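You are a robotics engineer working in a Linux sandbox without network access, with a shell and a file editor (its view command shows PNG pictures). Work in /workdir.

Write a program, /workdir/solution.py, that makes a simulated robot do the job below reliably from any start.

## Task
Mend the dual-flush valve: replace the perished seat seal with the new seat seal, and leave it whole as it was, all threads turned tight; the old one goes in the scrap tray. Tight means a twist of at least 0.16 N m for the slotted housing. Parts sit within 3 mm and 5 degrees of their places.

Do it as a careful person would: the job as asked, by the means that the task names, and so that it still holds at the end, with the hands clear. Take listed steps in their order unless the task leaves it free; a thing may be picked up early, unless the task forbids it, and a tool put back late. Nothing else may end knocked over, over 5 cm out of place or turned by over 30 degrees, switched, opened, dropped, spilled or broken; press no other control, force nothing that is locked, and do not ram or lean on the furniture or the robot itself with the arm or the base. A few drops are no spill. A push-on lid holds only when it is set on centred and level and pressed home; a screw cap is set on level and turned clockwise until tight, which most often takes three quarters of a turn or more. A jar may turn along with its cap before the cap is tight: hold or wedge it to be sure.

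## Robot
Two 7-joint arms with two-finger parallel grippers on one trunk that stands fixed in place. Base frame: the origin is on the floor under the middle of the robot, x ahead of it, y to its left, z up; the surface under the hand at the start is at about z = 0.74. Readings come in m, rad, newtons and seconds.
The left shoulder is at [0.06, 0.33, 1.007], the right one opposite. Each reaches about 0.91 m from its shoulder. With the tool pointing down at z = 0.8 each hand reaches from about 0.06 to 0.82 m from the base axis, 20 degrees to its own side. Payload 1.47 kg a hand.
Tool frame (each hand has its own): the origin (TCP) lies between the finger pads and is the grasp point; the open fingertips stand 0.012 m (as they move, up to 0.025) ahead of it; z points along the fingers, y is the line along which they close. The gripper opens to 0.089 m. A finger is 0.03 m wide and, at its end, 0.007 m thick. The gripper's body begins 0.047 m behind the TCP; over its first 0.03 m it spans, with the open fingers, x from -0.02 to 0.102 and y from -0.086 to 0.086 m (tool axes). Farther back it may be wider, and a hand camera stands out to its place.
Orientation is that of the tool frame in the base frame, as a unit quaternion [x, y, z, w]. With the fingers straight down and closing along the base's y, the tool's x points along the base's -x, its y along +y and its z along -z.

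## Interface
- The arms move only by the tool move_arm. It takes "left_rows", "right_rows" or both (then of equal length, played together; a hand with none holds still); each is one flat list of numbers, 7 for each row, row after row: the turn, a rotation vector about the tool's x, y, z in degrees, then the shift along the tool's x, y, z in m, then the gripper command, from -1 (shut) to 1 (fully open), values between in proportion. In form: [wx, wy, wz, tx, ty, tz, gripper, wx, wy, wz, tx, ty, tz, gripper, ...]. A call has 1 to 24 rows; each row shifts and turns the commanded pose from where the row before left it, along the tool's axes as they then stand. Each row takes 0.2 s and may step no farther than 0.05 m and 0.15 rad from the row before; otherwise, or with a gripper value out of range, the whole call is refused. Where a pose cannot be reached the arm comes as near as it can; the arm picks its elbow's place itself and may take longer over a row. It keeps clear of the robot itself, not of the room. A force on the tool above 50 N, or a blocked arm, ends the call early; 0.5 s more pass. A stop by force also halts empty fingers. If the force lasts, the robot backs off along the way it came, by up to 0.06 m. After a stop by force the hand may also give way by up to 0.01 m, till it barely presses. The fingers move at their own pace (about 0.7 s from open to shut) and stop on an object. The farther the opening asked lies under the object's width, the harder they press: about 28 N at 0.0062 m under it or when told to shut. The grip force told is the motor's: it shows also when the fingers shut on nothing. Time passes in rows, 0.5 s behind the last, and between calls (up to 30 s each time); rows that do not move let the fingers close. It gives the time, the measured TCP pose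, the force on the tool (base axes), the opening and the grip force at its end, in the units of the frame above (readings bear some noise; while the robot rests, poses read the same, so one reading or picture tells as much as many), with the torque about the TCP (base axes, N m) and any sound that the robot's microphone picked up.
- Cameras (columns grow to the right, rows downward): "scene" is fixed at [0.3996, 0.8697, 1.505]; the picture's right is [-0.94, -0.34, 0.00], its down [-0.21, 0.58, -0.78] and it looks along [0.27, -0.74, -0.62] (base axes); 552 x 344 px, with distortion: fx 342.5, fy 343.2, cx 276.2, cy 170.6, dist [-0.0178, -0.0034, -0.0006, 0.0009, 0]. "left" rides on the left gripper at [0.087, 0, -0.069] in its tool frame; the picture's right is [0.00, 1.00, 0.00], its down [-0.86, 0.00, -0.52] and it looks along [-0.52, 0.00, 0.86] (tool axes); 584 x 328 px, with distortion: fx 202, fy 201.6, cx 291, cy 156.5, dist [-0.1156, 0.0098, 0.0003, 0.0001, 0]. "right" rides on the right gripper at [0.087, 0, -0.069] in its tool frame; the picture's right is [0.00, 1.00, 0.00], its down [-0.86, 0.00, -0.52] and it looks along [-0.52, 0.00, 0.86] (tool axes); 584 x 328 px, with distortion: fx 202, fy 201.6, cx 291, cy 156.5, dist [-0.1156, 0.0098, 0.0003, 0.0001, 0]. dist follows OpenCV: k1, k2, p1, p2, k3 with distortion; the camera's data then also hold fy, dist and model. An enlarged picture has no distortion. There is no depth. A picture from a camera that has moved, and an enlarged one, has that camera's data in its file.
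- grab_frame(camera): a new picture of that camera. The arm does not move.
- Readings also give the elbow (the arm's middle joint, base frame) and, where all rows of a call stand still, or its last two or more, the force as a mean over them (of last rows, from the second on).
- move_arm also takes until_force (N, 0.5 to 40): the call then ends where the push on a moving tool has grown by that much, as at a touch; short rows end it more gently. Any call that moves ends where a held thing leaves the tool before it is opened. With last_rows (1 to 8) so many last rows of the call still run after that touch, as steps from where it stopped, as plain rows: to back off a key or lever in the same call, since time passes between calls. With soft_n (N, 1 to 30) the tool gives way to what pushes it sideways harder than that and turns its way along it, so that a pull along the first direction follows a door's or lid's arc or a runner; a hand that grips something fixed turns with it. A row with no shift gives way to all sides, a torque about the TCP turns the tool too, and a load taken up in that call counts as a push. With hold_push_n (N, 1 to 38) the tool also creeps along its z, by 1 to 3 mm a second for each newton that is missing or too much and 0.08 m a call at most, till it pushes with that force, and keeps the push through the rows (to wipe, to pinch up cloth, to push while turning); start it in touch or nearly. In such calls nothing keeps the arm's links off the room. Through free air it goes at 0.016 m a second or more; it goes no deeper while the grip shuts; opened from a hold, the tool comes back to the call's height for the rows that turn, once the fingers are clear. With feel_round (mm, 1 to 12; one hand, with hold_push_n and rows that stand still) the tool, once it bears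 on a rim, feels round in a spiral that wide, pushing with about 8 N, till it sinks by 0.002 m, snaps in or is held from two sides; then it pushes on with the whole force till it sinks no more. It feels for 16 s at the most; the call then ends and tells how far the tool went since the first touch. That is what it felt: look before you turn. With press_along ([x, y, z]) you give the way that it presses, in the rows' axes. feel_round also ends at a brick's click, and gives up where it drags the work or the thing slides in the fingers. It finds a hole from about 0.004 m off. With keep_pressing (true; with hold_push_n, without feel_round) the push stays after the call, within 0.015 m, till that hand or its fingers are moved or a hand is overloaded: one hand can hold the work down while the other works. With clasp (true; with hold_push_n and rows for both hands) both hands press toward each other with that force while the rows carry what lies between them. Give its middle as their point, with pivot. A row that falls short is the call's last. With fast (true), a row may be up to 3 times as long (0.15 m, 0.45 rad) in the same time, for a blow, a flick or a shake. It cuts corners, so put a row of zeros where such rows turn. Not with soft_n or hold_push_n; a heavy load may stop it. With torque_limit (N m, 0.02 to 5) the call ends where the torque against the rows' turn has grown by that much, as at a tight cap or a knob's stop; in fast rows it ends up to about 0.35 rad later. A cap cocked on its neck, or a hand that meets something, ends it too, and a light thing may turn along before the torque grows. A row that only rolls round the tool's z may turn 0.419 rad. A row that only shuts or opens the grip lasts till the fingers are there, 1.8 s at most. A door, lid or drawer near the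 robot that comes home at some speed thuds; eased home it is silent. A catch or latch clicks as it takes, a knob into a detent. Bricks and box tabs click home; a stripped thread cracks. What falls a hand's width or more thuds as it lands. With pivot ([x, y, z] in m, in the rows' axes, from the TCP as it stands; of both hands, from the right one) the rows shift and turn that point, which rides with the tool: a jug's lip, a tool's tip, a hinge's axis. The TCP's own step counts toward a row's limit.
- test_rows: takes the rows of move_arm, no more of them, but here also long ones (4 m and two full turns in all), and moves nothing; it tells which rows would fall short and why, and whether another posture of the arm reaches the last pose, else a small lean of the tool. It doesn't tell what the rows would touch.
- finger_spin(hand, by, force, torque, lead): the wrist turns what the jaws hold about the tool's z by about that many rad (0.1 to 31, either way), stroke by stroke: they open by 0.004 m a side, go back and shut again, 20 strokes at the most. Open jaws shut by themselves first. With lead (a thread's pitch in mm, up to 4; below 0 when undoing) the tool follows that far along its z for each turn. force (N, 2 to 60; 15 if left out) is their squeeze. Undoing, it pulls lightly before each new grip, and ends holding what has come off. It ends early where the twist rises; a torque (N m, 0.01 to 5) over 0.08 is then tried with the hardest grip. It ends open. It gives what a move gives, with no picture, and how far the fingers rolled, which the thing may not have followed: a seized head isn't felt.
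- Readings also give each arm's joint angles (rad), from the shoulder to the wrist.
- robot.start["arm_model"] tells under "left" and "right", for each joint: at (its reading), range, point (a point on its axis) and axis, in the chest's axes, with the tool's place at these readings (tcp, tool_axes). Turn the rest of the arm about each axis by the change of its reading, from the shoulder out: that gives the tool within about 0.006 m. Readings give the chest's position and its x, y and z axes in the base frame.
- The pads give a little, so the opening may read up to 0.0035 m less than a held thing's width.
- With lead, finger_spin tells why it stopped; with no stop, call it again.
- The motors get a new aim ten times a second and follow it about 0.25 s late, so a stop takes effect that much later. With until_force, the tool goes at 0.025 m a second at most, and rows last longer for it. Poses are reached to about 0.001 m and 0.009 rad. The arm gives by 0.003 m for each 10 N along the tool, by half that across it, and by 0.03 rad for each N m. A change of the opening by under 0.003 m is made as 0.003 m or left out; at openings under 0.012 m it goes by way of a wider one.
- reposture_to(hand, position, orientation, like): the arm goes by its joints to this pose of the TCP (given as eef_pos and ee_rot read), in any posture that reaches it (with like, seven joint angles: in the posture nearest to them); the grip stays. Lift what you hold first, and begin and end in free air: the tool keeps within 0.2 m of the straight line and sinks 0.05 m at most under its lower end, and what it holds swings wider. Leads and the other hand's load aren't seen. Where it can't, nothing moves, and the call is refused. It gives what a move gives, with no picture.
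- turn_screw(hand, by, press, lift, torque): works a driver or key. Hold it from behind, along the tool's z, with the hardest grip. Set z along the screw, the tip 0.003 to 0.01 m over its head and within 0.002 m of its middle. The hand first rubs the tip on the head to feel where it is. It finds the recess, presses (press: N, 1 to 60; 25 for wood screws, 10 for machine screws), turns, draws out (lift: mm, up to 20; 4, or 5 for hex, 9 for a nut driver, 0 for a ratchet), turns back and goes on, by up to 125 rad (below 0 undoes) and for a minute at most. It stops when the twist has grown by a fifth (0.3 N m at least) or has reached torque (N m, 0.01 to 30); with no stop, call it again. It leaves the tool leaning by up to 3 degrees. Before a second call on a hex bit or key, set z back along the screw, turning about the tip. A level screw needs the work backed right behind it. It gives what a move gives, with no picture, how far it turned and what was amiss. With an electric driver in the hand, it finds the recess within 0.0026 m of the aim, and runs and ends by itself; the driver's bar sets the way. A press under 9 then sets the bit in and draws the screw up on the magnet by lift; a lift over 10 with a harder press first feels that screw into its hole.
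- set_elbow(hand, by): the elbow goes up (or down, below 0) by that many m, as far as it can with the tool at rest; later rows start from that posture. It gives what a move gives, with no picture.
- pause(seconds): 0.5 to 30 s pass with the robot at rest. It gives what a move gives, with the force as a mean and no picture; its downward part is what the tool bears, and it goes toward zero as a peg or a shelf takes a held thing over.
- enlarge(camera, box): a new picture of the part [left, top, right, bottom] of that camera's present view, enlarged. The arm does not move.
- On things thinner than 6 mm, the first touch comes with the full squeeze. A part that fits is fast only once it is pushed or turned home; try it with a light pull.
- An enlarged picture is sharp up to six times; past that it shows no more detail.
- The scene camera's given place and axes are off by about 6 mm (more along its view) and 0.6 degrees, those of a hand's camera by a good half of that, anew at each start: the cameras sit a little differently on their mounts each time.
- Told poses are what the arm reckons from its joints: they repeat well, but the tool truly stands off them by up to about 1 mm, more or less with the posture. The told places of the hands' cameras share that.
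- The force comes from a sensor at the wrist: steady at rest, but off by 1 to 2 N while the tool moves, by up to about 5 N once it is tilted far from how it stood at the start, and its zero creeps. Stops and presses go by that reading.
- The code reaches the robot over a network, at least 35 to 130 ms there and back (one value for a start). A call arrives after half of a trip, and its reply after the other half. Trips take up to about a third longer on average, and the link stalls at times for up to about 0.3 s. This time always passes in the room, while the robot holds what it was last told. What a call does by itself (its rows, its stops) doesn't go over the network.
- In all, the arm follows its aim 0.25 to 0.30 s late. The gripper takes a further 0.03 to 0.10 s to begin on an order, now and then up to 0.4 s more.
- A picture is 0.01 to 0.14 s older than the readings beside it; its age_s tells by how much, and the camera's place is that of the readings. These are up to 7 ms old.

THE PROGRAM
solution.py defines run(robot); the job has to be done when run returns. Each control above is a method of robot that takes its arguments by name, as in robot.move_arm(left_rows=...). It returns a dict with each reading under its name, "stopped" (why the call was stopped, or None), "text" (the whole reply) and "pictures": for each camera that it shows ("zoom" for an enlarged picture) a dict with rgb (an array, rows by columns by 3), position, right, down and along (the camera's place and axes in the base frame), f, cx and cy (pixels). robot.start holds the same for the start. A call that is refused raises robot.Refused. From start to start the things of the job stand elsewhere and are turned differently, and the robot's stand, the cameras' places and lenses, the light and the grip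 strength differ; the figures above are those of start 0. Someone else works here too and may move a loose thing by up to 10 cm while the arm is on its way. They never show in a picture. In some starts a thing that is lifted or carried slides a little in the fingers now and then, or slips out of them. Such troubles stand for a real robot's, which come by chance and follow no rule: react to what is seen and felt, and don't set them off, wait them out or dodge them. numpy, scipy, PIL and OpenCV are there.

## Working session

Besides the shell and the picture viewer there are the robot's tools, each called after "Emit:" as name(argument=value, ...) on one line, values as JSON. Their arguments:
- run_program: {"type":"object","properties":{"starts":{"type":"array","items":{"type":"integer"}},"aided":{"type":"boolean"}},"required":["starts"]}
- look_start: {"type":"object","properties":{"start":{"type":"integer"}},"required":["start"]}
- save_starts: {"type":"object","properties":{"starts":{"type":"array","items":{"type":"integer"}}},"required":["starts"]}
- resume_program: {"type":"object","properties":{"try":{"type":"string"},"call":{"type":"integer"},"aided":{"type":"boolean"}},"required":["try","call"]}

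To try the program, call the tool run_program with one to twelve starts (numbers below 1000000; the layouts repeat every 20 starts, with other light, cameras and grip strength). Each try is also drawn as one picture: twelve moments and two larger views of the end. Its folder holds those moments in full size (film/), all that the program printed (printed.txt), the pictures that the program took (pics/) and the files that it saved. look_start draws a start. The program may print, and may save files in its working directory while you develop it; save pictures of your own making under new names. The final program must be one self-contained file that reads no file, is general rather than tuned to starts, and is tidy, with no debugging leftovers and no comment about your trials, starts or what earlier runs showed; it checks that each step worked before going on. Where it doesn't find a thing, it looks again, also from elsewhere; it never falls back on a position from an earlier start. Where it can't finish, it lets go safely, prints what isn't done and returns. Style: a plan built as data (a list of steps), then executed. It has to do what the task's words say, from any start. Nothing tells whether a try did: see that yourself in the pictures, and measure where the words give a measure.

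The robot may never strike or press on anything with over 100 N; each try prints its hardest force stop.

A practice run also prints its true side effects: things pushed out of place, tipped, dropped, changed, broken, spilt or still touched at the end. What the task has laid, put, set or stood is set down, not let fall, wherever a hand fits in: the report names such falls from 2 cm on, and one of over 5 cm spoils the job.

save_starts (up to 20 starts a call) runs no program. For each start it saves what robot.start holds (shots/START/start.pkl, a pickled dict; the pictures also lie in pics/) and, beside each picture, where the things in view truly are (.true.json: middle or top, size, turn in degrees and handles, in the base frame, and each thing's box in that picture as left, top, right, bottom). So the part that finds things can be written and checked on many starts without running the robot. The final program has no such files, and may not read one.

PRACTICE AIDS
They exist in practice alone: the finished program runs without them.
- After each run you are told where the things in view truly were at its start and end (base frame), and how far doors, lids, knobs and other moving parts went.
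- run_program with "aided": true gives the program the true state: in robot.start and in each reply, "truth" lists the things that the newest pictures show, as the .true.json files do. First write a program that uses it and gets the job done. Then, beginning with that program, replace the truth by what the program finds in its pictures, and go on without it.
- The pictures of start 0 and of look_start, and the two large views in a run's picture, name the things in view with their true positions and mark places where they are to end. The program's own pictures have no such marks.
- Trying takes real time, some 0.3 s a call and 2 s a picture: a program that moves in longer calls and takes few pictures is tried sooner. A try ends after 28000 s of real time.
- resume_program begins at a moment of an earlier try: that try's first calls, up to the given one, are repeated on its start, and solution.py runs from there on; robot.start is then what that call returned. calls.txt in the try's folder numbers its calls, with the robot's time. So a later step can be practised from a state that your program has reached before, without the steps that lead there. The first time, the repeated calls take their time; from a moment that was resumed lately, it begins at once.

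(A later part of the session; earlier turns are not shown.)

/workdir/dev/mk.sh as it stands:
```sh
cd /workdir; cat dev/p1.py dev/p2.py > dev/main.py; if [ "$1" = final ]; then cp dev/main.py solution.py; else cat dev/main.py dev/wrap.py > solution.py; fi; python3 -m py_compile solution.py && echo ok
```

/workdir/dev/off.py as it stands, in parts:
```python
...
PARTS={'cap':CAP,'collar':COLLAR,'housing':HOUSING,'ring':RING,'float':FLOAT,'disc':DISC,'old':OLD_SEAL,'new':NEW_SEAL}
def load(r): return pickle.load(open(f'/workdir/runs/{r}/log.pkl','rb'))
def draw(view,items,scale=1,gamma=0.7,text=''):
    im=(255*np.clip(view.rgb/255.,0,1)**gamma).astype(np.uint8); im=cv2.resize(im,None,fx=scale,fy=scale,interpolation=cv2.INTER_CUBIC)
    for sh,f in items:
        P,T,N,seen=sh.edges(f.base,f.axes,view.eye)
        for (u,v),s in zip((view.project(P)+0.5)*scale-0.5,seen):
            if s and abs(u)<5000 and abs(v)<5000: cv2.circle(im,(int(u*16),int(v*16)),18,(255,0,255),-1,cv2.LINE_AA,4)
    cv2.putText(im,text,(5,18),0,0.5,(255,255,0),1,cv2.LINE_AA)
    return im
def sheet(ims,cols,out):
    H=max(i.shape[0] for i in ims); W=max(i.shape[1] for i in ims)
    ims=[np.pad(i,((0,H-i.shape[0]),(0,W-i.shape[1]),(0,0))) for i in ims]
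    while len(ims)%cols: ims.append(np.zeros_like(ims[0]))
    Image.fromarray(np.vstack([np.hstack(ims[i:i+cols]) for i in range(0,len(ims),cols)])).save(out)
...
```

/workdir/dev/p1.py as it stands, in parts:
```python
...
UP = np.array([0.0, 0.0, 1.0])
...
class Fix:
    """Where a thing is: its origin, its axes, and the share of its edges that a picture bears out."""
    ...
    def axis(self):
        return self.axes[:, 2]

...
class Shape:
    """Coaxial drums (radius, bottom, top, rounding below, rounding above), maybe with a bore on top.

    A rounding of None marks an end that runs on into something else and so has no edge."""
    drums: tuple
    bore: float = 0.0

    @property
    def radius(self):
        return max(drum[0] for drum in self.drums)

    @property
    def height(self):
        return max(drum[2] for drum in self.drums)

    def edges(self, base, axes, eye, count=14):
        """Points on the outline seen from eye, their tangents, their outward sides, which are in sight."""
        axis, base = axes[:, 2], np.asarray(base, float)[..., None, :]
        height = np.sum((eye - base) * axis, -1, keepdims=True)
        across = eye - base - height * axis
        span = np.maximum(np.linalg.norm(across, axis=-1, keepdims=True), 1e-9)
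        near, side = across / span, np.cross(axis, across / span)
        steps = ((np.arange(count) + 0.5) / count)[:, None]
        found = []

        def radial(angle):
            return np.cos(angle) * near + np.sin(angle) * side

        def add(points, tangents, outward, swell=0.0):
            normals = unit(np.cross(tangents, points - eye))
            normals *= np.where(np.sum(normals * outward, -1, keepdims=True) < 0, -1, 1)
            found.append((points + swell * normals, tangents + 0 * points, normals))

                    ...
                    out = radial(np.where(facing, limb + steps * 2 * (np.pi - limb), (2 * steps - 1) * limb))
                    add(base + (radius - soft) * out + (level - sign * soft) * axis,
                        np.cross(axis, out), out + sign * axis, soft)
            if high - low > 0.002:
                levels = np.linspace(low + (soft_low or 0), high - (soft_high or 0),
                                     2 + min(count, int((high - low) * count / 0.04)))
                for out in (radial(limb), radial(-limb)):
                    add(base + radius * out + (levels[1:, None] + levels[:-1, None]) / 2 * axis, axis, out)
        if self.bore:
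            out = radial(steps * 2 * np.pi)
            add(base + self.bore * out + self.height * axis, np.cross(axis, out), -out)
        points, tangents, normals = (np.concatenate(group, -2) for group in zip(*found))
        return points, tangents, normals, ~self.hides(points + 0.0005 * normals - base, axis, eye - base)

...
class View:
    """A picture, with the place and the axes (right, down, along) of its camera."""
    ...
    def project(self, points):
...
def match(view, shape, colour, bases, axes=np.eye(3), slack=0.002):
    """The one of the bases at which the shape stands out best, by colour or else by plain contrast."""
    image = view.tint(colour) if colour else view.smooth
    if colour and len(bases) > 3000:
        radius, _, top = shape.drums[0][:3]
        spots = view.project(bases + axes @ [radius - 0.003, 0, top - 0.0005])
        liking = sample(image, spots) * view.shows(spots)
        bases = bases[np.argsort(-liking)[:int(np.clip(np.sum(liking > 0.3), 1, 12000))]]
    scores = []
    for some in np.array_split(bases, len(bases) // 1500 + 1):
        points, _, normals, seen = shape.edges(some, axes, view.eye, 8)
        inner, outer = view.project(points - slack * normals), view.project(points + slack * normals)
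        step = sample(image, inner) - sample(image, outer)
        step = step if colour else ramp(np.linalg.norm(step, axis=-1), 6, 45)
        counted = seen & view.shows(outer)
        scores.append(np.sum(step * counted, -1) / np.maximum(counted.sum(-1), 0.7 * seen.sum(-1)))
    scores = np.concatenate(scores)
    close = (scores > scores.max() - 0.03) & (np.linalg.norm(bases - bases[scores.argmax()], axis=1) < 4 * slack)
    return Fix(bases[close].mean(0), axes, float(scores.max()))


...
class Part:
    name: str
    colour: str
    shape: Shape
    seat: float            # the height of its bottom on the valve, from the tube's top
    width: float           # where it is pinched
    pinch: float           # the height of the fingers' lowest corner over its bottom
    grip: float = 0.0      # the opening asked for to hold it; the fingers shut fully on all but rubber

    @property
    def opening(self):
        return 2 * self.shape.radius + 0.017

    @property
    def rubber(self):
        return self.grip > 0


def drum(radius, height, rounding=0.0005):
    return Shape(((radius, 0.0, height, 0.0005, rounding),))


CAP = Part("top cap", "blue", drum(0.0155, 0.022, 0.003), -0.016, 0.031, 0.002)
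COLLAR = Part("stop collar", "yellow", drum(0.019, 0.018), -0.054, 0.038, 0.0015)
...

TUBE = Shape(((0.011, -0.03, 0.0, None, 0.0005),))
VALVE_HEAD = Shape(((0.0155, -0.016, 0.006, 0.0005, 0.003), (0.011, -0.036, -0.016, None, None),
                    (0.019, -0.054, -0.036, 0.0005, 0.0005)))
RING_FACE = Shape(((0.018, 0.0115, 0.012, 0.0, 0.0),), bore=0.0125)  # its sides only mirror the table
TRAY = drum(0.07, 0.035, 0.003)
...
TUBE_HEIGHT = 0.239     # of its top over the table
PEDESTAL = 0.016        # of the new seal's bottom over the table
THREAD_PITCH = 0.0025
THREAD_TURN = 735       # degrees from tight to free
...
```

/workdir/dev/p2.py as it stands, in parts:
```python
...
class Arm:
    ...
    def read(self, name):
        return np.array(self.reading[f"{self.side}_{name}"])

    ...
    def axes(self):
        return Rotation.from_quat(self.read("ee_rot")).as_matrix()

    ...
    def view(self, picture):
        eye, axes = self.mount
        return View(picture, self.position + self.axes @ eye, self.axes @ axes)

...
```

```bash
cd /workdir; python3 - <<'E'
import pickle,numpy as np
s=pickle.load(open('/workdir/shots/0/start.pkl','rb'))
m=s['arm_model']
for side in ('left','right'):
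    a=m[side]; print({k:np.round(np.array(v,float),3).tolist() for k,v in a.items()})
    T=np.array(a['tool_axes']); print(np.round((np.array(a['point'])-a['tcp'])@T.T,3)); print(np.round(np.array(a['axis'])@T.T,3))
E
```

```text
{'at': [1.364, -0.715, -0.65, 1.805, -0.434, 1.91, -2.451], 'range': [[-3.054, 3.054], [-2.025, 2.059], [-3.054, 3.054], [-0.052, 3.159], [-3.054, 3.054], [-1.658, 3.107], [-3.054, 3.054]], 'point': [[0.06, 0.33, 0.0], [0.06, 0.33, 0.0], [0.021, 0.518, 0.221], [0.058, 0.494, 0.249], [0.31, 0.328, 0.429], [0.31, 0.328, 0.429], [0.368, 0.279, 0.332]], 'axis': [[0.0, 0.0, -1.0], [0.979, 0.205, 0.0], [0.134, -0.641, -0.755], [0.686, 0.611, -0.396], [-0.727, 0.601, -0.332], [0.637, 0.771, 0.0], [0.0, -0.001, 1.0]], 'slides': [0.0, 0.0, 0.0, 0.0, 0.0, 0.0, 0.0], 'tcp': [0.368, 0.279, 0.182], 'tool_axes': [[-1.0, 0.0, 0.0], [0.0, 1.0, 0.001], [-0.0, 0.001, -1.0]]}
[[ 0.308  0.05   0.182]
 [ 0.308  0.05   0.182]
 [ 0.348  0.238 -0.039]
 [ 0.31   0.214 -0.067]
 [ 0.059  0.048 -0.247]
 [ 0.059  0.048 -0.247]
 [ 0.    -0.    -0.15 ]]
[[-0.    -0.001  1.   ]
 [-0.979  0.206 -0.   ]
 [-0.135 -0.642  0.755]
 [-0.685  0.611  0.397]
 [ 0.727  0.6    0.333]
 [-0.637  0.771 -0.   ]
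 [-0.     0.    -1.   ]]
{'at': [0.596, -0.127, 0.08, 1.576, 0.01, 1.693, -2.465], 'range': [[-3.054, 3.054], [-2.025, 2.059], [-3.054, 3.054], [-0.052, 3.159], [-3.054, 3.054], [-1.658, 3.107], [-3.054, 3.054]], 'point': [[0.06, -0.33, 0.0], [0.06, -0.33, 0.0], [0.029, -0.351, 0.291], [0.07, -0.318, 0.297], [0.327, -0.111, 0.416], [0.327, -0.111, 0.416], [0.386, -0.063, 0.319]], 'axis': [[0.0, 0.0, 1.0], [-0.561, 0.828, 0.0], [-0.105, -0.071, 0.992], [-0.625, 0.781, -0.01], [0.774, 0.621, 0.121], [-0.626, 0.78, 0.0], [-0.0, -0.0, -1.0]], 'slides': [0.0, 0.0, 0.0, 0.0, 0.0, 0.0, 0.0], 'tcp': [0.386, -0.063, 0.169], 'tool_axes': [[-1.0, 0.0, 0.0], [0.0, 1.0, -0.0], [-0.0, -0.0, -1.0]]}
[[ 0.326 -0.267  0.169]
 [ 0.326 -0.267  0.169]
 [ 0.357 -0.288 -0.122]
 [ 0.317 -0.255 -0.128]
 [ 0.059 -0.048 -0.247]
 [ 0.059 -0.048 -0.247]
 [ 0.     0.    -0.15 ]]
[[ 0.    -0.    -1.   ]
 [ 0.561  0.828  0.   ]
 [ 0.105 -0.071 -0.992]
 [ 0.625  0.781  0.01 ]
 [-0.774  0.621 -0.121]
 [ 0.626  0.78  -0.   ]
 [-0.    -0.     1.   ]]
```

View /workdir/runs/029_start27/film.png

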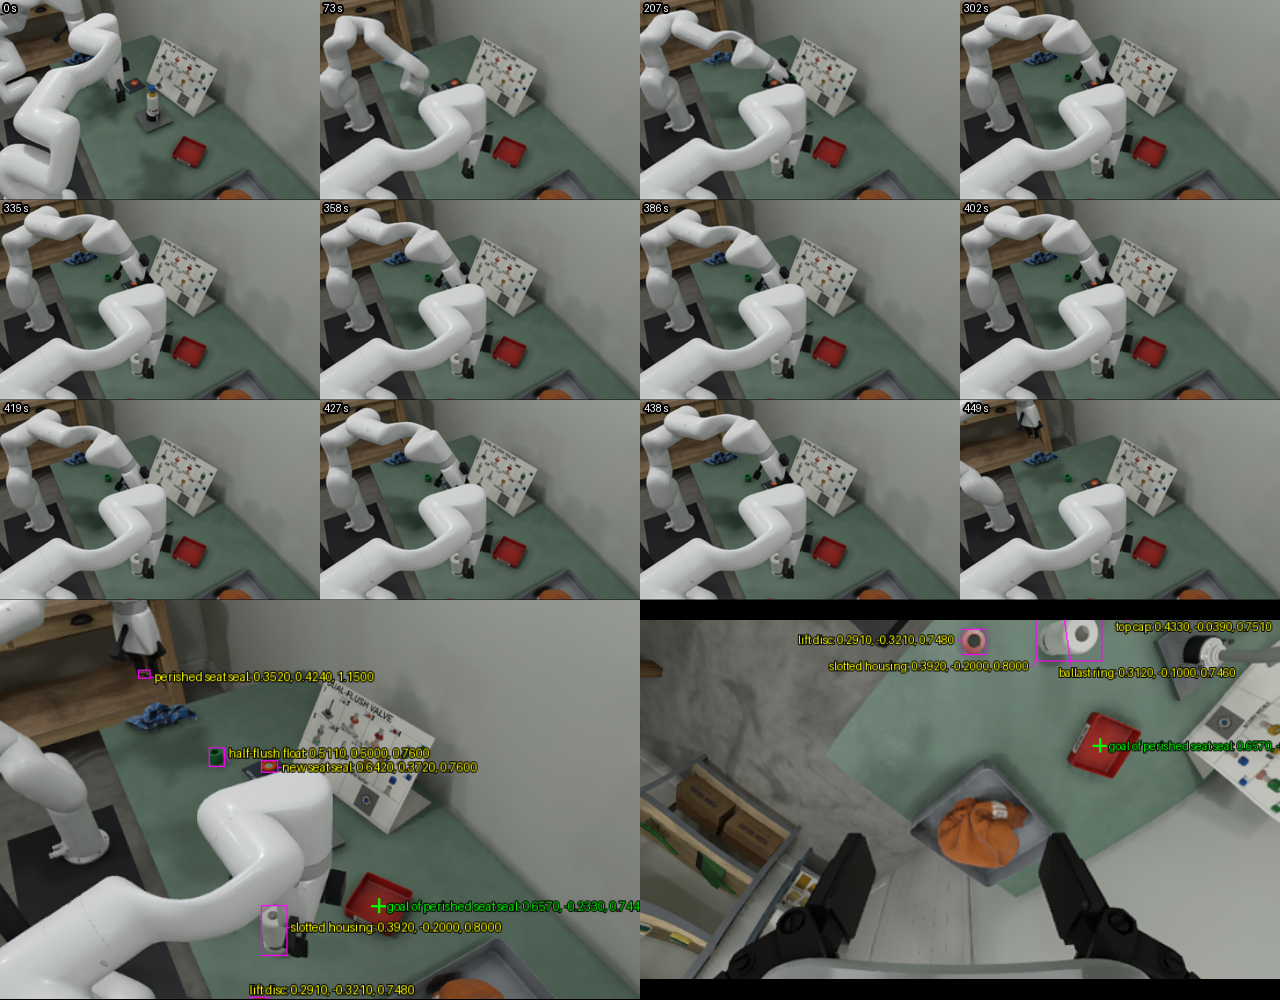

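```bash
cd /workdir; cp dev/p1.py dev/p1_v1.py; cp dev/p2.py dev/p2_v1.py; python3 - <<'E'
p=open('dev/p1.py').read()
def rep(a,b):
    global p
    assert p.count(a)==1,a
    p=p.replace(a,b)
rep('''    """Coaxial drums (radius, bottom, top, rounding below, rounding above), maybe with a bore on top.

    A rounding of None marks an end that runs on into something else and so has no edge."""
    drums: tuple
    bore: float = 0.0
''','''    """Coaxial drums (radius, bottom, top, rounding below, rounding above), and the bores at both ends.

    A rounding of None marks an end that runs on into something else and so has no edge."""
    drums: tuple
    bores: tuple = (0.0, 0.0)
''')
rep('''    def edges(self, base, axes, eye, count=14):
        """Points on the outline''','''    def middle(self, fix):
        return fix.base + self.height / 2 * fix.axis

    def sole(self, axis):
        """How far its lowest point lies under its middle when its axis points this way."""
        across = math.sqrt(max(0.0, 1 - axis[2] ** 2))
        return max(drum[0] * across + (self.height / 2 - level) * axis[2] for drum in self.drums for level in drum[1:3])

    def footing(self, fix):
        """The point under its middle, at the height of its lowest point."""
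        return self.middle(fix) - self.sole(fix.axis) * UP

    def resting(self, footing, axes):
        """Its base when it rests on this footing."""
        return footing + self.sole(axes[:, 2]) * UP - self.height / 2 * axes[:, 2]

    def edges(self, base, axes, eye, count=14):
        """Points on the outline''')
rep('''        if self.bore:
            out = radial(steps * 2 * np.pi)
            add(base + self.bore * out + self.height * axis, np.cross(axis, out), -out)
        points, tangents, normals = (np.concatenate(group, -2) for group in zip(*found))
''','''        for bore, level, sign in zip(self.bores, (0.0, self.height), (-1, 1)):
            if bore and np.all((height - level) * sign > 0.2 * span):
                out = radial(steps * 2 * np.pi)
                add(base + bore * out + level * axis, np.cross(axis, out), sign * axis - out)
        points, tangents, normals = (np.concatenate(group, -2) for group in zip(*found))
''')
rep('''        radius, _, top = shape.drums[0][:3]
        spots = view.project(bases + axes @ [radius - 0.003, 0, top - 0.0005])
''','''        radius, _, top = shape.drums[0][:3]
        spots = view.project(bases + axes @ [0, radius - 0.004, top - 0.002])
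''')
rep('''    grip: float = 0.0      # the opening asked for to hold it; the fingers shut fully on all but rubber
''','''    bores: tuple           # the radii of its openings below and on top
    grip: float = 0.0      # the opening asked for to hold it; the fingers shut fully on all but rubber
''')
rep('''        return self.grip > 0

''','''        return self.grip > 0

    @property
    def one_way(self):
        """Whether its ends differ, so that it can be upside down."""
        return len(self.shape.drums) > 1 or self.bores[0] != self.bores[1]

''')
a=p.index('CAP = Part('); b=p.index('TUBE = Shape')
p=p[:a]+'''CAP = Part("top cap", "blue", drum(0.0155, 0.022, 0.003), -0.016, 0.031, 0.002, (0.0117, 0.0))
COLLAR = Part("stop collar", "yellow", drum(0.019, 0.018), -0.054, 0.038, 0.0015, (0.012, 0.012))
HOUSING = Part("slotted housing", "grey", Shape(((0.029, 0.034, 0.12, None, 0.0055), (0.0296, 0.0, 0.018, 0.0, None))),
               -0.169, 0.058, 0.078, (0.026, 0.0125))
RING = Part("ballast ring", "grey", drum(0.018, 0.012), -0.094, 0.036, 0.0015, (0.0125, 0.0125))
FLOAT = Part("half-flush float", "green", drum(0.0225, 0.04), -0.134, 0.045, 0.008, (0.012, 0.012))
DISC = Part("lift disc", "red", Shape(((0.023, 0.0, 0.006, 0.0005, 0.0005), (0.016, 0.006, 0.016, None, 0.0005))),
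            -0.150, 0.032, 0.0075, (0.012, 0.012))
OLD_SEAL = Part("perished seat seal", "brown", drum(0.024, 0.008), -0.158, 0.048, -0.006, (0.015, 0.015), 0.027)
NEW_SEAL = Part("new seat seal", "orange", drum(0.024, 0.008), -0.158, 0.048, -0.006, (0.015, 0.015), 0.034)

'''+p[b:]
rep("RING_FACE = Shape(((0.018, 0.0115, 0.012, 0.0, 0.0),), bore=0.0125)","RING_FACE = Shape(((0.018, 0.0115, 0.012, 0.0, 0.0),), RING.bores)")
rep("PEDESTAL = 0.016        # of the new seal's bottom over the table\n","PLATE = 0.012           # of the stand's plate\nPEDESTAL = 0.016        # of the new seal's bottom\n")
open('dev/p1.py','w').write(p)
E
python3 - <<'E'
import sys; sys.path.insert(0,'/workdir/dev')
from off import *
ims=[]
L=load('029_start33'); BY={p.name:p for p in PARTS.values()}; seen=set()
for e in L:
    if e['tag']=='measure' and e.get('fix') and e['fix'][0][0] not in seen:
        n,b,a,q=e['fix'][0]; seen.add(n); P=BY[n]; p,R=e['pose']; eye,ax=e['mount']; v=View(e['pic'],p+R@eye,R@ax)
        ims.append(draw(v,[(Shape(P.shape.drums,P.bores),Fix(b,a))],1,0.8,n))
for r,t in (('027_start21',80.0),('029_start32',398.4),('029_start26',632.7),('029_start29',383.5),('029_start35',643.8)):
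    e=[e for e in load(r) if abs(e['t']-t)<0.05][0]; p,R=e['pose']; eye,ax=e['mount']; v=View(e['pic'],p+R@eye,R@ax)
    ims.append(draw(v,[],1,0.8,r))
sheet(ims,3,'/workdir/m.png')
E
```

```text
(no output)
```

View /workdir/m.png

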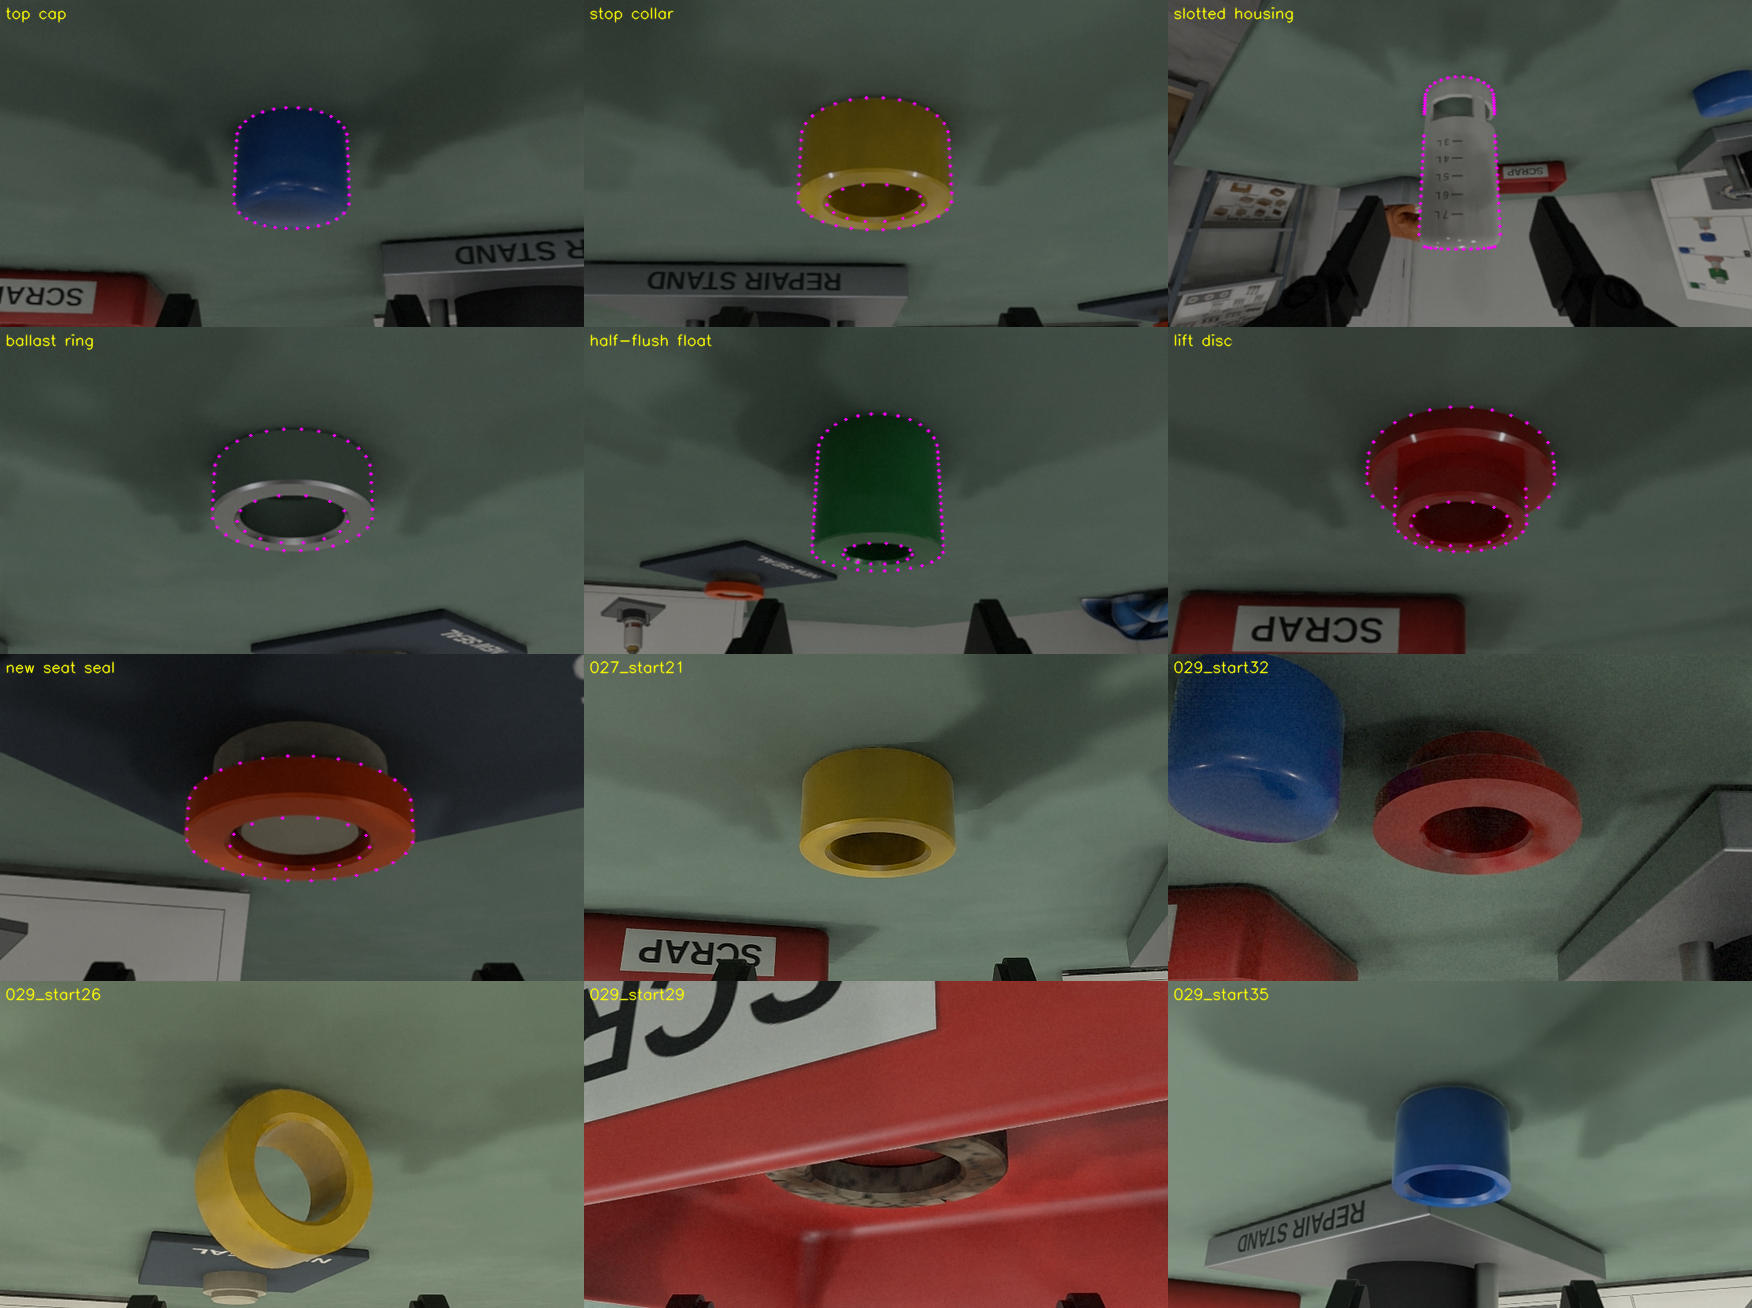

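```bash
cd /workdir; ls; ls dev; wc -l dev/p1.py dev/p2.py dev/wrap.py; cat dev/mk.sh; cat dev/p1.py
```

```text
__pycache__
dev
lay.py
m.png
pics
runs
shots
solution.py
start0
calls.py
collect.py
e1.py
e10.py
e11.py
e2.py
e3.py
e4.py
e5.py
e6.py
e7.py
e8.py
e9.py
lib.py
lm.py
logmont.py
main.py
mk.sh
mkr.py
mkx.py
mont.py
moved.py
off.py
p1.py
p1_v1.py
p2.py
p2_v1.py
slides.py
t1.py
t10.py
t11.py
t12.py
t2.py
t3.py
t4.py
t5.py
t6.py
t7.py
t8.py
t9.py
vis.py
wrap.py
x1.py
x2.py
x3.py
x4.py
x5.py
x6.py
xh.py
  386 dev/p1.py
  834 dev/p2.py
  109 dev/wrap.py
 1329 total
cd /workdir; cat dev/p1.py dev/p2.py > dev/main.py; if [ "$1" = final ]; then cp dev/main.py solution.py; else cat dev/main.py dev/wrap.py > solution.py; fi; python3 -m py_compile solution.py && echo ok
"""Mend a dual-flush valve: strip it, swap its seat seal and build it up again.

Every loose part is a ring or a cup on the valve's upright tube. The hand carries each one leaning
forward and pinched near the fingers' lowest corner, so that the gripper's body passes the tube
and its camera sees the part side on. Parts are found by colour and then measured by laying their
outlines on the edges of the picture. Only the housing's thread is worked from above.
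"""
import math
from dataclasses import dataclass, field

import cv2
import numpy as np
from scipy.ndimage import gaussian_filter1d
from scipy.spatial.transform import Rotation

# ---------------------------------------------------------------- geometry

UP = np.array([0.0, 0.0, 1.0])
FINGERS_DOWN = np.diag([-1.0, 1.0, -1.0])


def unit(v):
    return v / np.maximum(np.linalg.norm(v, axis=-1, keepdims=True), 1e-12)


def spin(rotvec):
    return Rotation.from_rotvec(rotvec).as_matrix()


def ramp(x, zero, one):
    return np.clip((x - zero) / (one - zero), 0.0, 1.0)


def apart(a, b):
    """The distance between places, heights left aside."""
    return np.linalg.norm((np.asarray(a) - b)[..., :2], axis=-1)


def at_height(point, z):
    return np.array([point[0], point[1], z])


def tool_axes(yaw, lean):
    """The fingers point down, leaning forward by lean towards the heading yaw (degrees)."""
    return spin(UP * math.radians(yaw)) @ spin([0, -math.radians(lean), 0]) @ FINGERS_DOWN


def level_axes(axes):
    """Ahead, sideways and up, for a tool whose fingers close level."""
    side = unit(axes[:, 1] * [1, 1, 0])
    return np.column_stack([np.cross(side, UP), side, UP])


def lattice(*spans):
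    """All combinations of the (first, last, step) spans, one to a row."""
    ticks = [np.arange(first, last + step / 2, step) for first, last, step in spans]
    return np.stack(np.meshgrid(*ticks, indexing="ij"), -1).reshape(-1, len(spans))


@dataclass
class Fix:
    """Where a thing is: its origin, its axes, and the share of its edges that a picture bears out."""
    base: np.ndarray
    axes: np.ndarray = field(default_factory=lambda: np.eye(3))
    quality: float = 0.0

    @property
    def axis(self):
        return self.axes[:, 2]

    @property
    def tilt(self):
        return math.degrees(math.acos(np.clip(self.axis[2], -1, 1)))


@dataclass(frozen=True)
class Shape:
    """Coaxial drums (radius, bottom, top, rounding below, rounding above), and the bores at both ends.

    A rounding of None marks an end that runs on into something else and so has no edge."""
    drums: tuple
    bores: tuple = (0.0, 0.0)

    @property
    def radius(self):
        return max(drum[0] for drum in self.drums)

    @property
    def height(self):
        return max(drum[2] for drum in self.drums)

    def middle(self, fix):
        return fix.base + self.height / 2 * fix.axis

    def sole(self, axis):
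        """How far its lowest point lies under its middle when its axis points this way."""
        across = math.sqrt(max(0.0, 1 - axis[2] ** 2))
        return max(drum[0] * across + (self.height / 2 - level) * axis[2] for drum in self.drums for level in drum[1:3])

    def footing(self, fix):
        """The point under its middle, at the height of its lowest point."""
        return self.middle(fix) - self.sole(fix.axis) * UP

    def resting(self, footing, axes):
        """Its base when it rests on this footing."""
        return footing + self.sole(axes[:, 2]) * UP - self.height / 2 * axes[:, 2]

    def edges(self, base, axes, eye, count=14):
        """Points on the outline seen from eye, their tangents, their outward sides, which are in sight."""
        axis, base = axes[:, 2], np.asarray(base, float)[..., None, :]
        height = np.sum((eye - base) * axis, -1, keepdims=True)
        across = eye - base - height * axis
        span = np.maximum(np.linalg.norm(across, axis=-1, keepdims=True), 1e-9)
        near, side = across / span, np.cross(axis, across / span)
        steps = ((np.arange(count) + 0.5) / count)[:, None]
        found = []

        def radial(angle):
            return np.cos(angle) * near + np.sin(angle) * side

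        def add(points, tangents, outward, swell=0.0):
            normals = unit(np.cross(tangents, points - eye))
            normals *= np.where(np.sum(normals * outward, -1, keepdims=True) < 0, -1, 1)
            found.append((points + swell * normals, tangents + 0 * points, normals))

        for radius, low, high, soft_low, soft_high in self.drums:
            limb = np.arccos(np.minimum(radius / span, 1.0))
            for level, soft, sign in ((low, soft_low, -1), (high, soft_high, 1)):
                if soft is not None:
                    facing = (height - level) * sign > 0
                    out = radial(np.where(facing, limb + steps * 2 * (np.pi - limb), (2 * steps - 1) * limb))
                    add(base + (radius - soft) * out + (level - sign * soft) * axis,
                        np.cross(axis, out), out + sign * axis, soft)
            if high - low > 0.002:
                levels = np.linspace(low + (soft_low or 0), high - (soft_high or 0),
                                     2 + min(count, int((high - low) * count / 0.04)))
                for out in (radial(limb), radial(-limb)):
                    add(base + radius * out + (levels[1:, None] + levels[:-1, None]) / 2 * axis, axis, out)
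        for bore, level, sign in zip(self.bores, (0.0, self.height), (-1, 1)):
            if bore and np.all((height - level) * sign > 0.2 * span):
                out = radial(steps * 2 * np.pi)
                add(base + bore * out + level * axis, np.cross(axis, out), sign * axis - out)
        points, tangents, normals = (np.concatenate(group, -2) for group in zip(*found))
        return points, tangents, normals, ~self.hides(points + 0.0005 * normals - base, axis, eye - base)

    def hides(self, points, axis, eye):
        """Which of the points one of the drums hides from eye."""
        hidden = np.zeros(points.shape[:-1], bool)
        if len(self.drums) == 1:
            return hidden
        rays = eye - points
        rise, level = rays @ axis + 1e-12, points @ axis
        flat_points, flat_rays = points - level[..., None] * axis, rays - rise[..., None] * axis
        closest = -np.sum(flat_points * flat_rays, -1) / np.sum(flat_rays ** 2, -1)
        for radius, low, high, soft_low, soft_high in self.drums:
            soft = 0.3 * max(soft_low or 0, soft_high or 0)
            ends = (np.array([low + soft, high - soft]) - level[..., None]) / rise[..., None]
            enter, leave = np.maximum(ends.min(-1), 0), ends.max(-1)
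            within = flat_points + np.clip(closest, enter, leave)[..., None] * flat_rays
            hidden |= (leave > enter) & (np.linalg.norm(within, axis=-1) < radius - soft)
        return hidden


@dataclass(frozen=True)
class Squashed:
    """A rubber shape pressed to a share of its width along its y."""
    shape: Shape
    share: float

    def edges(self, base, axes, eye, count=14):
        stretch = axes @ np.diag([self.share ** -0.5, self.share, 1]) @ axes.T
        origin = np.asarray(base)[..., None, :]
        points, tangents, normals, seen = self.shape.edges(base, axes, origin + (eye - origin) @ np.linalg.inv(stretch), count)
        return origin + (points - origin) @ stretch, unit(tangents @ stretch), unit(normals @ np.linalg.inv(stretch)), seen


class OpenFingers:
    """The straight edges of the wide open fingers as their own camera sees them, in the tool's axes."""
    # Each edge of the finger on the +y side: its two ends and its outward side, in mm.
    LINES = np.array([[[14.5, 52.6, 9.0], [14.5, 52.6, -3.5], [0, 1, 0]],
                      [[14.5, 53.4, -7.0], [14.5, 53.4, -16.0], [0, 1, 0]],
                      [[14.5, 47.2, 10.7], [14.5, 50.7, 10.7], [0, 0, 1]],
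                      [[10.0, 44.75, 10.8], [-10.0, 44.75, 10.8], [0, -1, 0]],
                      [[-14.5, 44.4, 6.0], [-14.5, 44.4, -22.0], [0, -1, 0]]]) / 1000

    def edges(self, base, axes, eye, count=10):
        lines = np.concatenate([self.LINES, self.LINES * [1, -1, 1]]) @ axes.T
        first, last, outward = np.repeat(lines, count, 0).transpose(1, 0, 2)
        steps = np.tile(np.linspace(0, 1, count), len(lines))[:, None]
        points = np.asarray(base)[..., None, :] + first + steps * (last - first)
        normals = unit(np.cross(last - first, points - eye))
        normals *= np.where(np.sum(normals * outward, -1, keepdims=True) < 0, -1, 1)
        return points, unit(last - first) + 0 * points, normals, np.ones(points.shape[:-1], bool)


# ---------------------------------------------------------------- pictures

GAMMA = 2.2
# Each colour: its hue's middle and half width (degrees), its least and most saturation.
COLOURS = {"blue": (217, 20, 0.40, 2.0), "yellow": (48, 14, 0.45, 2.0), "green": (132, 25, 0.34, 2.0),
           "red": (2, 11, 0.42, 2.0), "orange": (16, 9, 0.45, 2.0), "brown": (32, 22, 0.22, 0.66)}


def sample(image, uv):
    """The image's values at an array of pixel places."""
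    flat = uv.reshape(-1, 2).astype(np.float32)
    padded = np.resize(flat, (len(flat) // 1024 + 1, 1024, 2))
    values = cv2.remap(image, padded, None, cv2.INTER_LINEAR, borderMode=cv2.BORDER_REPLICATE)
    return values.reshape(-1, *image.shape[2:])[:len(flat)].reshape(*uv.shape[:-1], *image.shape[2:])


class View:
    """A picture, with the place and the axes (right, down, along) of its camera."""

    def __init__(self, picture, eye=None, axes=None):
        self.picture, self.rgb = picture, picture["rgb"].astype(np.float32)
        self.eye = np.array(picture["position"]) if eye is None else eye
        self.axes = np.column_stack([picture[k] for k in ("right", "down", "along")]) if axes is None else axes
        self.focal = np.array([picture["f"], picture.get("fy", picture["f"])])
        self.middle = np.array([picture["cx"], picture["cy"]])
        self.lens = picture.get("dist", np.zeros(5))
        self.size = np.array(self.rgb.shape[1::-1])
        self.grain = max(1.0, picture["f"] / 260)  # pixels to the finest step worth looking at
        self.smooth = cv2.GaussianBlur(self.rgb, (0, 0), 0.6 * self.grain)

    def project(self, points):
        local = (np.asarray(points) - self.eye) @ self.axes
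        x, y = np.moveaxis(local[..., :2] / np.maximum(local[..., 2:], 1e-3), -1, 0)
        k1, k2, p1, p2, k3 = self.lens
        r2 = np.minimum(x * x + y * y, 6.0)
        k = 1 + r2 * (k1 + r2 * (k2 + r2 * k3))
        bent = [x * k + 2 * p1 * x * y + p2 * (r2 + 2 * x * x), y * k + 2 * p2 * x * y + p1 * (r2 + 2 * y * y)]
        return np.stack(bent, -1) * self.focal + self.middle

    def shows(self, uv, margin=2):
        return np.all((uv >= margin) & (uv <= self.size - 1 - margin), axis=-1)

    def tint(self, colour):
        """How well each pixel suits a colour, from 0 to 1."""
        hue, saturation, value = np.moveaxis(cv2.cvtColor(self.smooth / 255, cv2.COLOR_RGB2HSV), -1, 0)
        if colour in ("grey", "table"):
            red, green, blue = np.moveaxis(np.log(self.smooth + 3), -1, 0)
            greenness = green - (red + blue) / 2
            bare = (greenness > 0.1) & (saturation < 0.33) & (value > 0.18)
            usual = float(np.median(greenness[bare])) if bare.mean() > 0.05 else 0.16
            likeness = (ramp(greenness, usual - 0.035, usual - 0.085) * ramp(greenness, -0.12, -0.06)
                        if colour == "grey" else ramp(np.abs(greenness - usual), 0.09, 0.06))
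            return likeness * ramp(saturation, 0.38, 0.3) * ramp(value, 0.12, 0.2)
        middle, width, least, most = COLOURS[colour]
        return (ramp(np.abs((hue - middle + 180) % 360 - 180), width + 3, width - 3) * ramp(value, 0.02, 0.06)
                * ramp(saturation, least - 0.08, least + 0.08) * ramp(saturation, most + 0.05, most - 0.05))


def match(view, shape, colour, bases, axes=np.eye(3), slack=0.002):
    """The one of the bases at which the shape stands out best, by colour or else by plain contrast."""
    image = view.tint(colour) if colour else view.smooth
    if colour and len(bases) > 3000:
        radius, _, top = shape.drums[0][:3]
        spots = view.project(bases + axes @ [0, radius - 0.004, top - 0.002])
        liking = sample(image, spots) * view.shows(spots)
        bases = bases[np.argsort(-liking)[:int(np.clip(np.sum(liking > 0.3), 1, 12000))]]
    scores = []
    for some in np.array_split(bases, len(bases) // 1500 + 1):
        points, _, normals, seen = shape.edges(some, axes, view.eye, 8)
        inner, outer = view.project(points - slack * normals), view.project(points + slack * normals)
        step = sample(image, inner) - sample(image, outer)
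        step = step if colour else ramp(np.linalg.norm(step, axis=-1), 6, 45)
        counted = seen & view.shows(outer)
        scores.append(np.sum(step * counted, -1) / np.maximum(counted.sum(-1), 0.7 * seen.sum(-1)))
    scores = np.concatenate(scores)
    close = (scores > scores.max() - 0.03) & (np.linalg.norm(bases - bases[scores.argmax()], axis=1) < 4 * slack)
    return Fix(bases[close].mean(0), axes, float(scores.max()))


def feel_edges(view, points, tangents, reach):
    """For each model point: its pixel, its normal, how far along that the picture's edge lies, its weight."""
    uv = view.project(points)
    along = unit(view.project(points + 1e-4 * tangents) - uv)
    out = along[:, ::-1] * [1, -1]
    steps = np.arange(-int(2 * reach + 8), int(2 * reach + 8) + 1) * 0.5
    grid = steps[None, :, None, None] * out[:, None, None] + np.array([[-1], [0], [1]]) * along[:, None, None]
    profile = sample(view.rgb, uv[:, None, None] + view.grain * grid).mean(2)
    # An edge is chosen as the eye would see it, but placed in linear light, where blur doesn't shift it.
    strength, sharp = (2 * np.linalg.norm(gaussian_filter1d(values, 1.4, axis=1, order=1), axis=-1)
                       for values in (profile, (profile / 255) ** GAMMA))
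    peaks = (strength >= np.roll(strength, 1, 1)) & (strength > np.roll(strength, -1, 1)) & (np.abs(steps) <= reach)
    merit = peaks * np.sqrt(strength) * np.exp(-0.5 * (steps / (0.6 * reach)) ** 2)
    each, best = np.arange(len(uv)), np.clip(merit.argmax(1), 2, len(steps) - 3)
    weight = ramp(strength[each, best], 1.5, 6.0) * (merit.max(1) > 0)
    best += np.argmax([sharp[each, best + k] for k in (-1, 0, 1)], 0) - 1
    before, peak, after = (sharp[each, best + k] for k in (-1, 0, 1))
    fine = np.clip(0.5 * (before - after) / np.minimum(before - 2 * peak + after, -1e-9), -0.7, 0.7)
    return uv, out, steps[best] + 0.5 * fine, weight


def fit(view, shape, guess, shifts, turns=(0, 0, 0), prior=None):
    """Shift and turn a shape until its edges lie on those of the picture.

    shifts (m) and turns (degrees) tell how far it may lie from the prior, along the prior's axes."""
    prior = prior or guess
    spread = np.maximum(np.r_[shifts, np.radians(turns)], 1e-7)
    frame, base, axes, quality = prior.axes, guess.base, guess.axes, 0.0
    for reach in (4, 3, 2.5, 2, 1.5, 1.5):
        points, tangents, _, seen = shape.edges(base, axes, view.eye)
        seen &= view.shows(view.project(points), 3 * view.grain)
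        if seen.sum() < 10:
            return Fix(base, axes)
        points = points[seen]
        uv, out, miss, weight = feel_edges(view, points, tangents[seen], reach)
        moves = list(frame.T) + [np.cross(turn, points - base) for turn in frame.T]
        slope = np.stack([np.sum((view.project(points + 1e-5 * move) - uv) * out, -1) for move in moves], -1)
        slope *= spread / (1e-5 * view.grain)
        turned = Rotation.from_matrix(axes @ frame.T).as_rotvec()
        off, step = np.r_[(base - prior.base) @ frame, turned @ frame] / spread, np.zeros(6)
        for width in np.array([0.7, 0.45, 0.3, 0.25]) * reach:
            trust = weight / (1 + ((miss - slope @ step) / width) ** 2) ** 2
            step = np.linalg.solve(slope.T @ (slope * trust[:, None]) + np.eye(6), slope.T @ (trust * miss) - off)
        quality = float(np.mean(weight * (np.abs(miss - slope @ step) < 0.8)))
        base, axes = base + frame @ (step * spread)[:3], spin(frame @ (step * spread)[3:]) @ axes
    return Fix(base, axes, quality)


def best_fit(view, shape, guess, shifts, turns=(0, 0, 0), prior=None):
    """The best of several fits begun a little apart, since a highlight can draw one astray."""
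    nudges = np.array([[0, 0, 0], [0, 0, 0.002], [0, 0, -0.002], [0.003, 0, 0], [-0.003, 0, 0]])
    fits = [fit(view, shape, Fix(guess.base + guess.axes @ nudge, guess.axes), shifts, turns, prior or guess)
            for nudge in nudges]
    return max(fits, key=lambda found: found.quality - 0.03 * (found is not fits[0]))


# ---------------------------------------------------------------- the valve's parts

@dataclass(frozen=True)
class Part:
    name: str
    colour: str
    shape: Shape
    seat: float            # the height of its bottom on the valve, from the tube's top
    width: float           # where it is pinched
    pinch: float           # the height of the fingers' lowest corner over its bottom
    bores: tuple           # the radii of its openings below and on top
    grip: float = 0.0      # the opening asked for to hold it; the fingers shut fully on all but rubber

    @property
    def opening(self):
        return 2 * self.shape.radius + 0.017

    @property
    def rubber(self):
        return self.grip > 0

    @property
    def one_way(self):
        """Whether its ends differ, so that it can be upside down."""
        return len(self.shape.drums) > 1 or self.bores[0] != self.bores[1]


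def drum(radius, height, rounding=0.0005):
    return Shape(((radius, 0.0, height, 0.0005, rounding),))


CAP = Part("top cap", "blue", drum(0.0155, 0.022, 0.003), -0.016, 0.031, 0.002, (0.0117, 0.0))
COLLAR = Part("stop collar", "yellow", drum(0.019, 0.018), -0.054, 0.038, 0.0015, (0.012, 0.012))
HOUSING = Part("slotted housing", "grey", Shape(((0.029, 0.034, 0.12, None, 0.0055), (0.0296, 0.0, 0.018, 0.0, None))),
               -0.169, 0.058, 0.078, (0.026, 0.0125))
RING = Part("ballast ring", "grey", drum(0.018, 0.012), -0.094, 0.036, 0.0015, (0.0125, 0.0125))
FLOAT = Part("half-flush float", "green", drum(0.0225, 0.04), -0.134, 0.045, 0.008, (0.012, 0.012))
DISC = Part("lift disc", "red", Shape(((0.023, 0.0, 0.006, 0.0005, 0.0005), (0.016, 0.006, 0.016, None, 0.0005))),
            -0.150, 0.032, 0.0075, (0.012, 0.012))
OLD_SEAL = Part("perished seat seal", "brown", drum(0.024, 0.008), -0.158, 0.048, -0.006, (0.015, 0.015), 0.027)
NEW_SEAL = Part("new seat seal", "orange", drum(0.024, 0.008), -0.158, 0.048, -0.006, (0.015, 0.015), 0.034)

TUBE = Shape(((0.011, -0.03, 0.0, None, 0.0005),))
VALVE_HEAD = Shape(((0.0155, -0.016, 0.006, 0.0005, 0.003), (0.011, -0.036, -0.016, None, None),
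                    (0.019, -0.054, -0.036, 0.0005, 0.0005)))
RING_FACE = Shape(((0.018, 0.0115, 0.012, 0.0, 0.0),), RING.bores)  # its sides only mirror the table
TRAY = drum(0.07, 0.035, 0.003)

TABLE = 0.74
TUBE_HEIGHT = 0.239     # of its top over the table
PLATE = 0.012           # of the stand's plate
PEDESTAL = 0.016        # of the new seal's bottom
THREAD_PITCH = 0.0025
THREAD_TURN = 735       # degrees from tight to free
STROKE = 245            # degrees that the wrist turns the housing in one grip
TIGHT = 0.27            # N m
```

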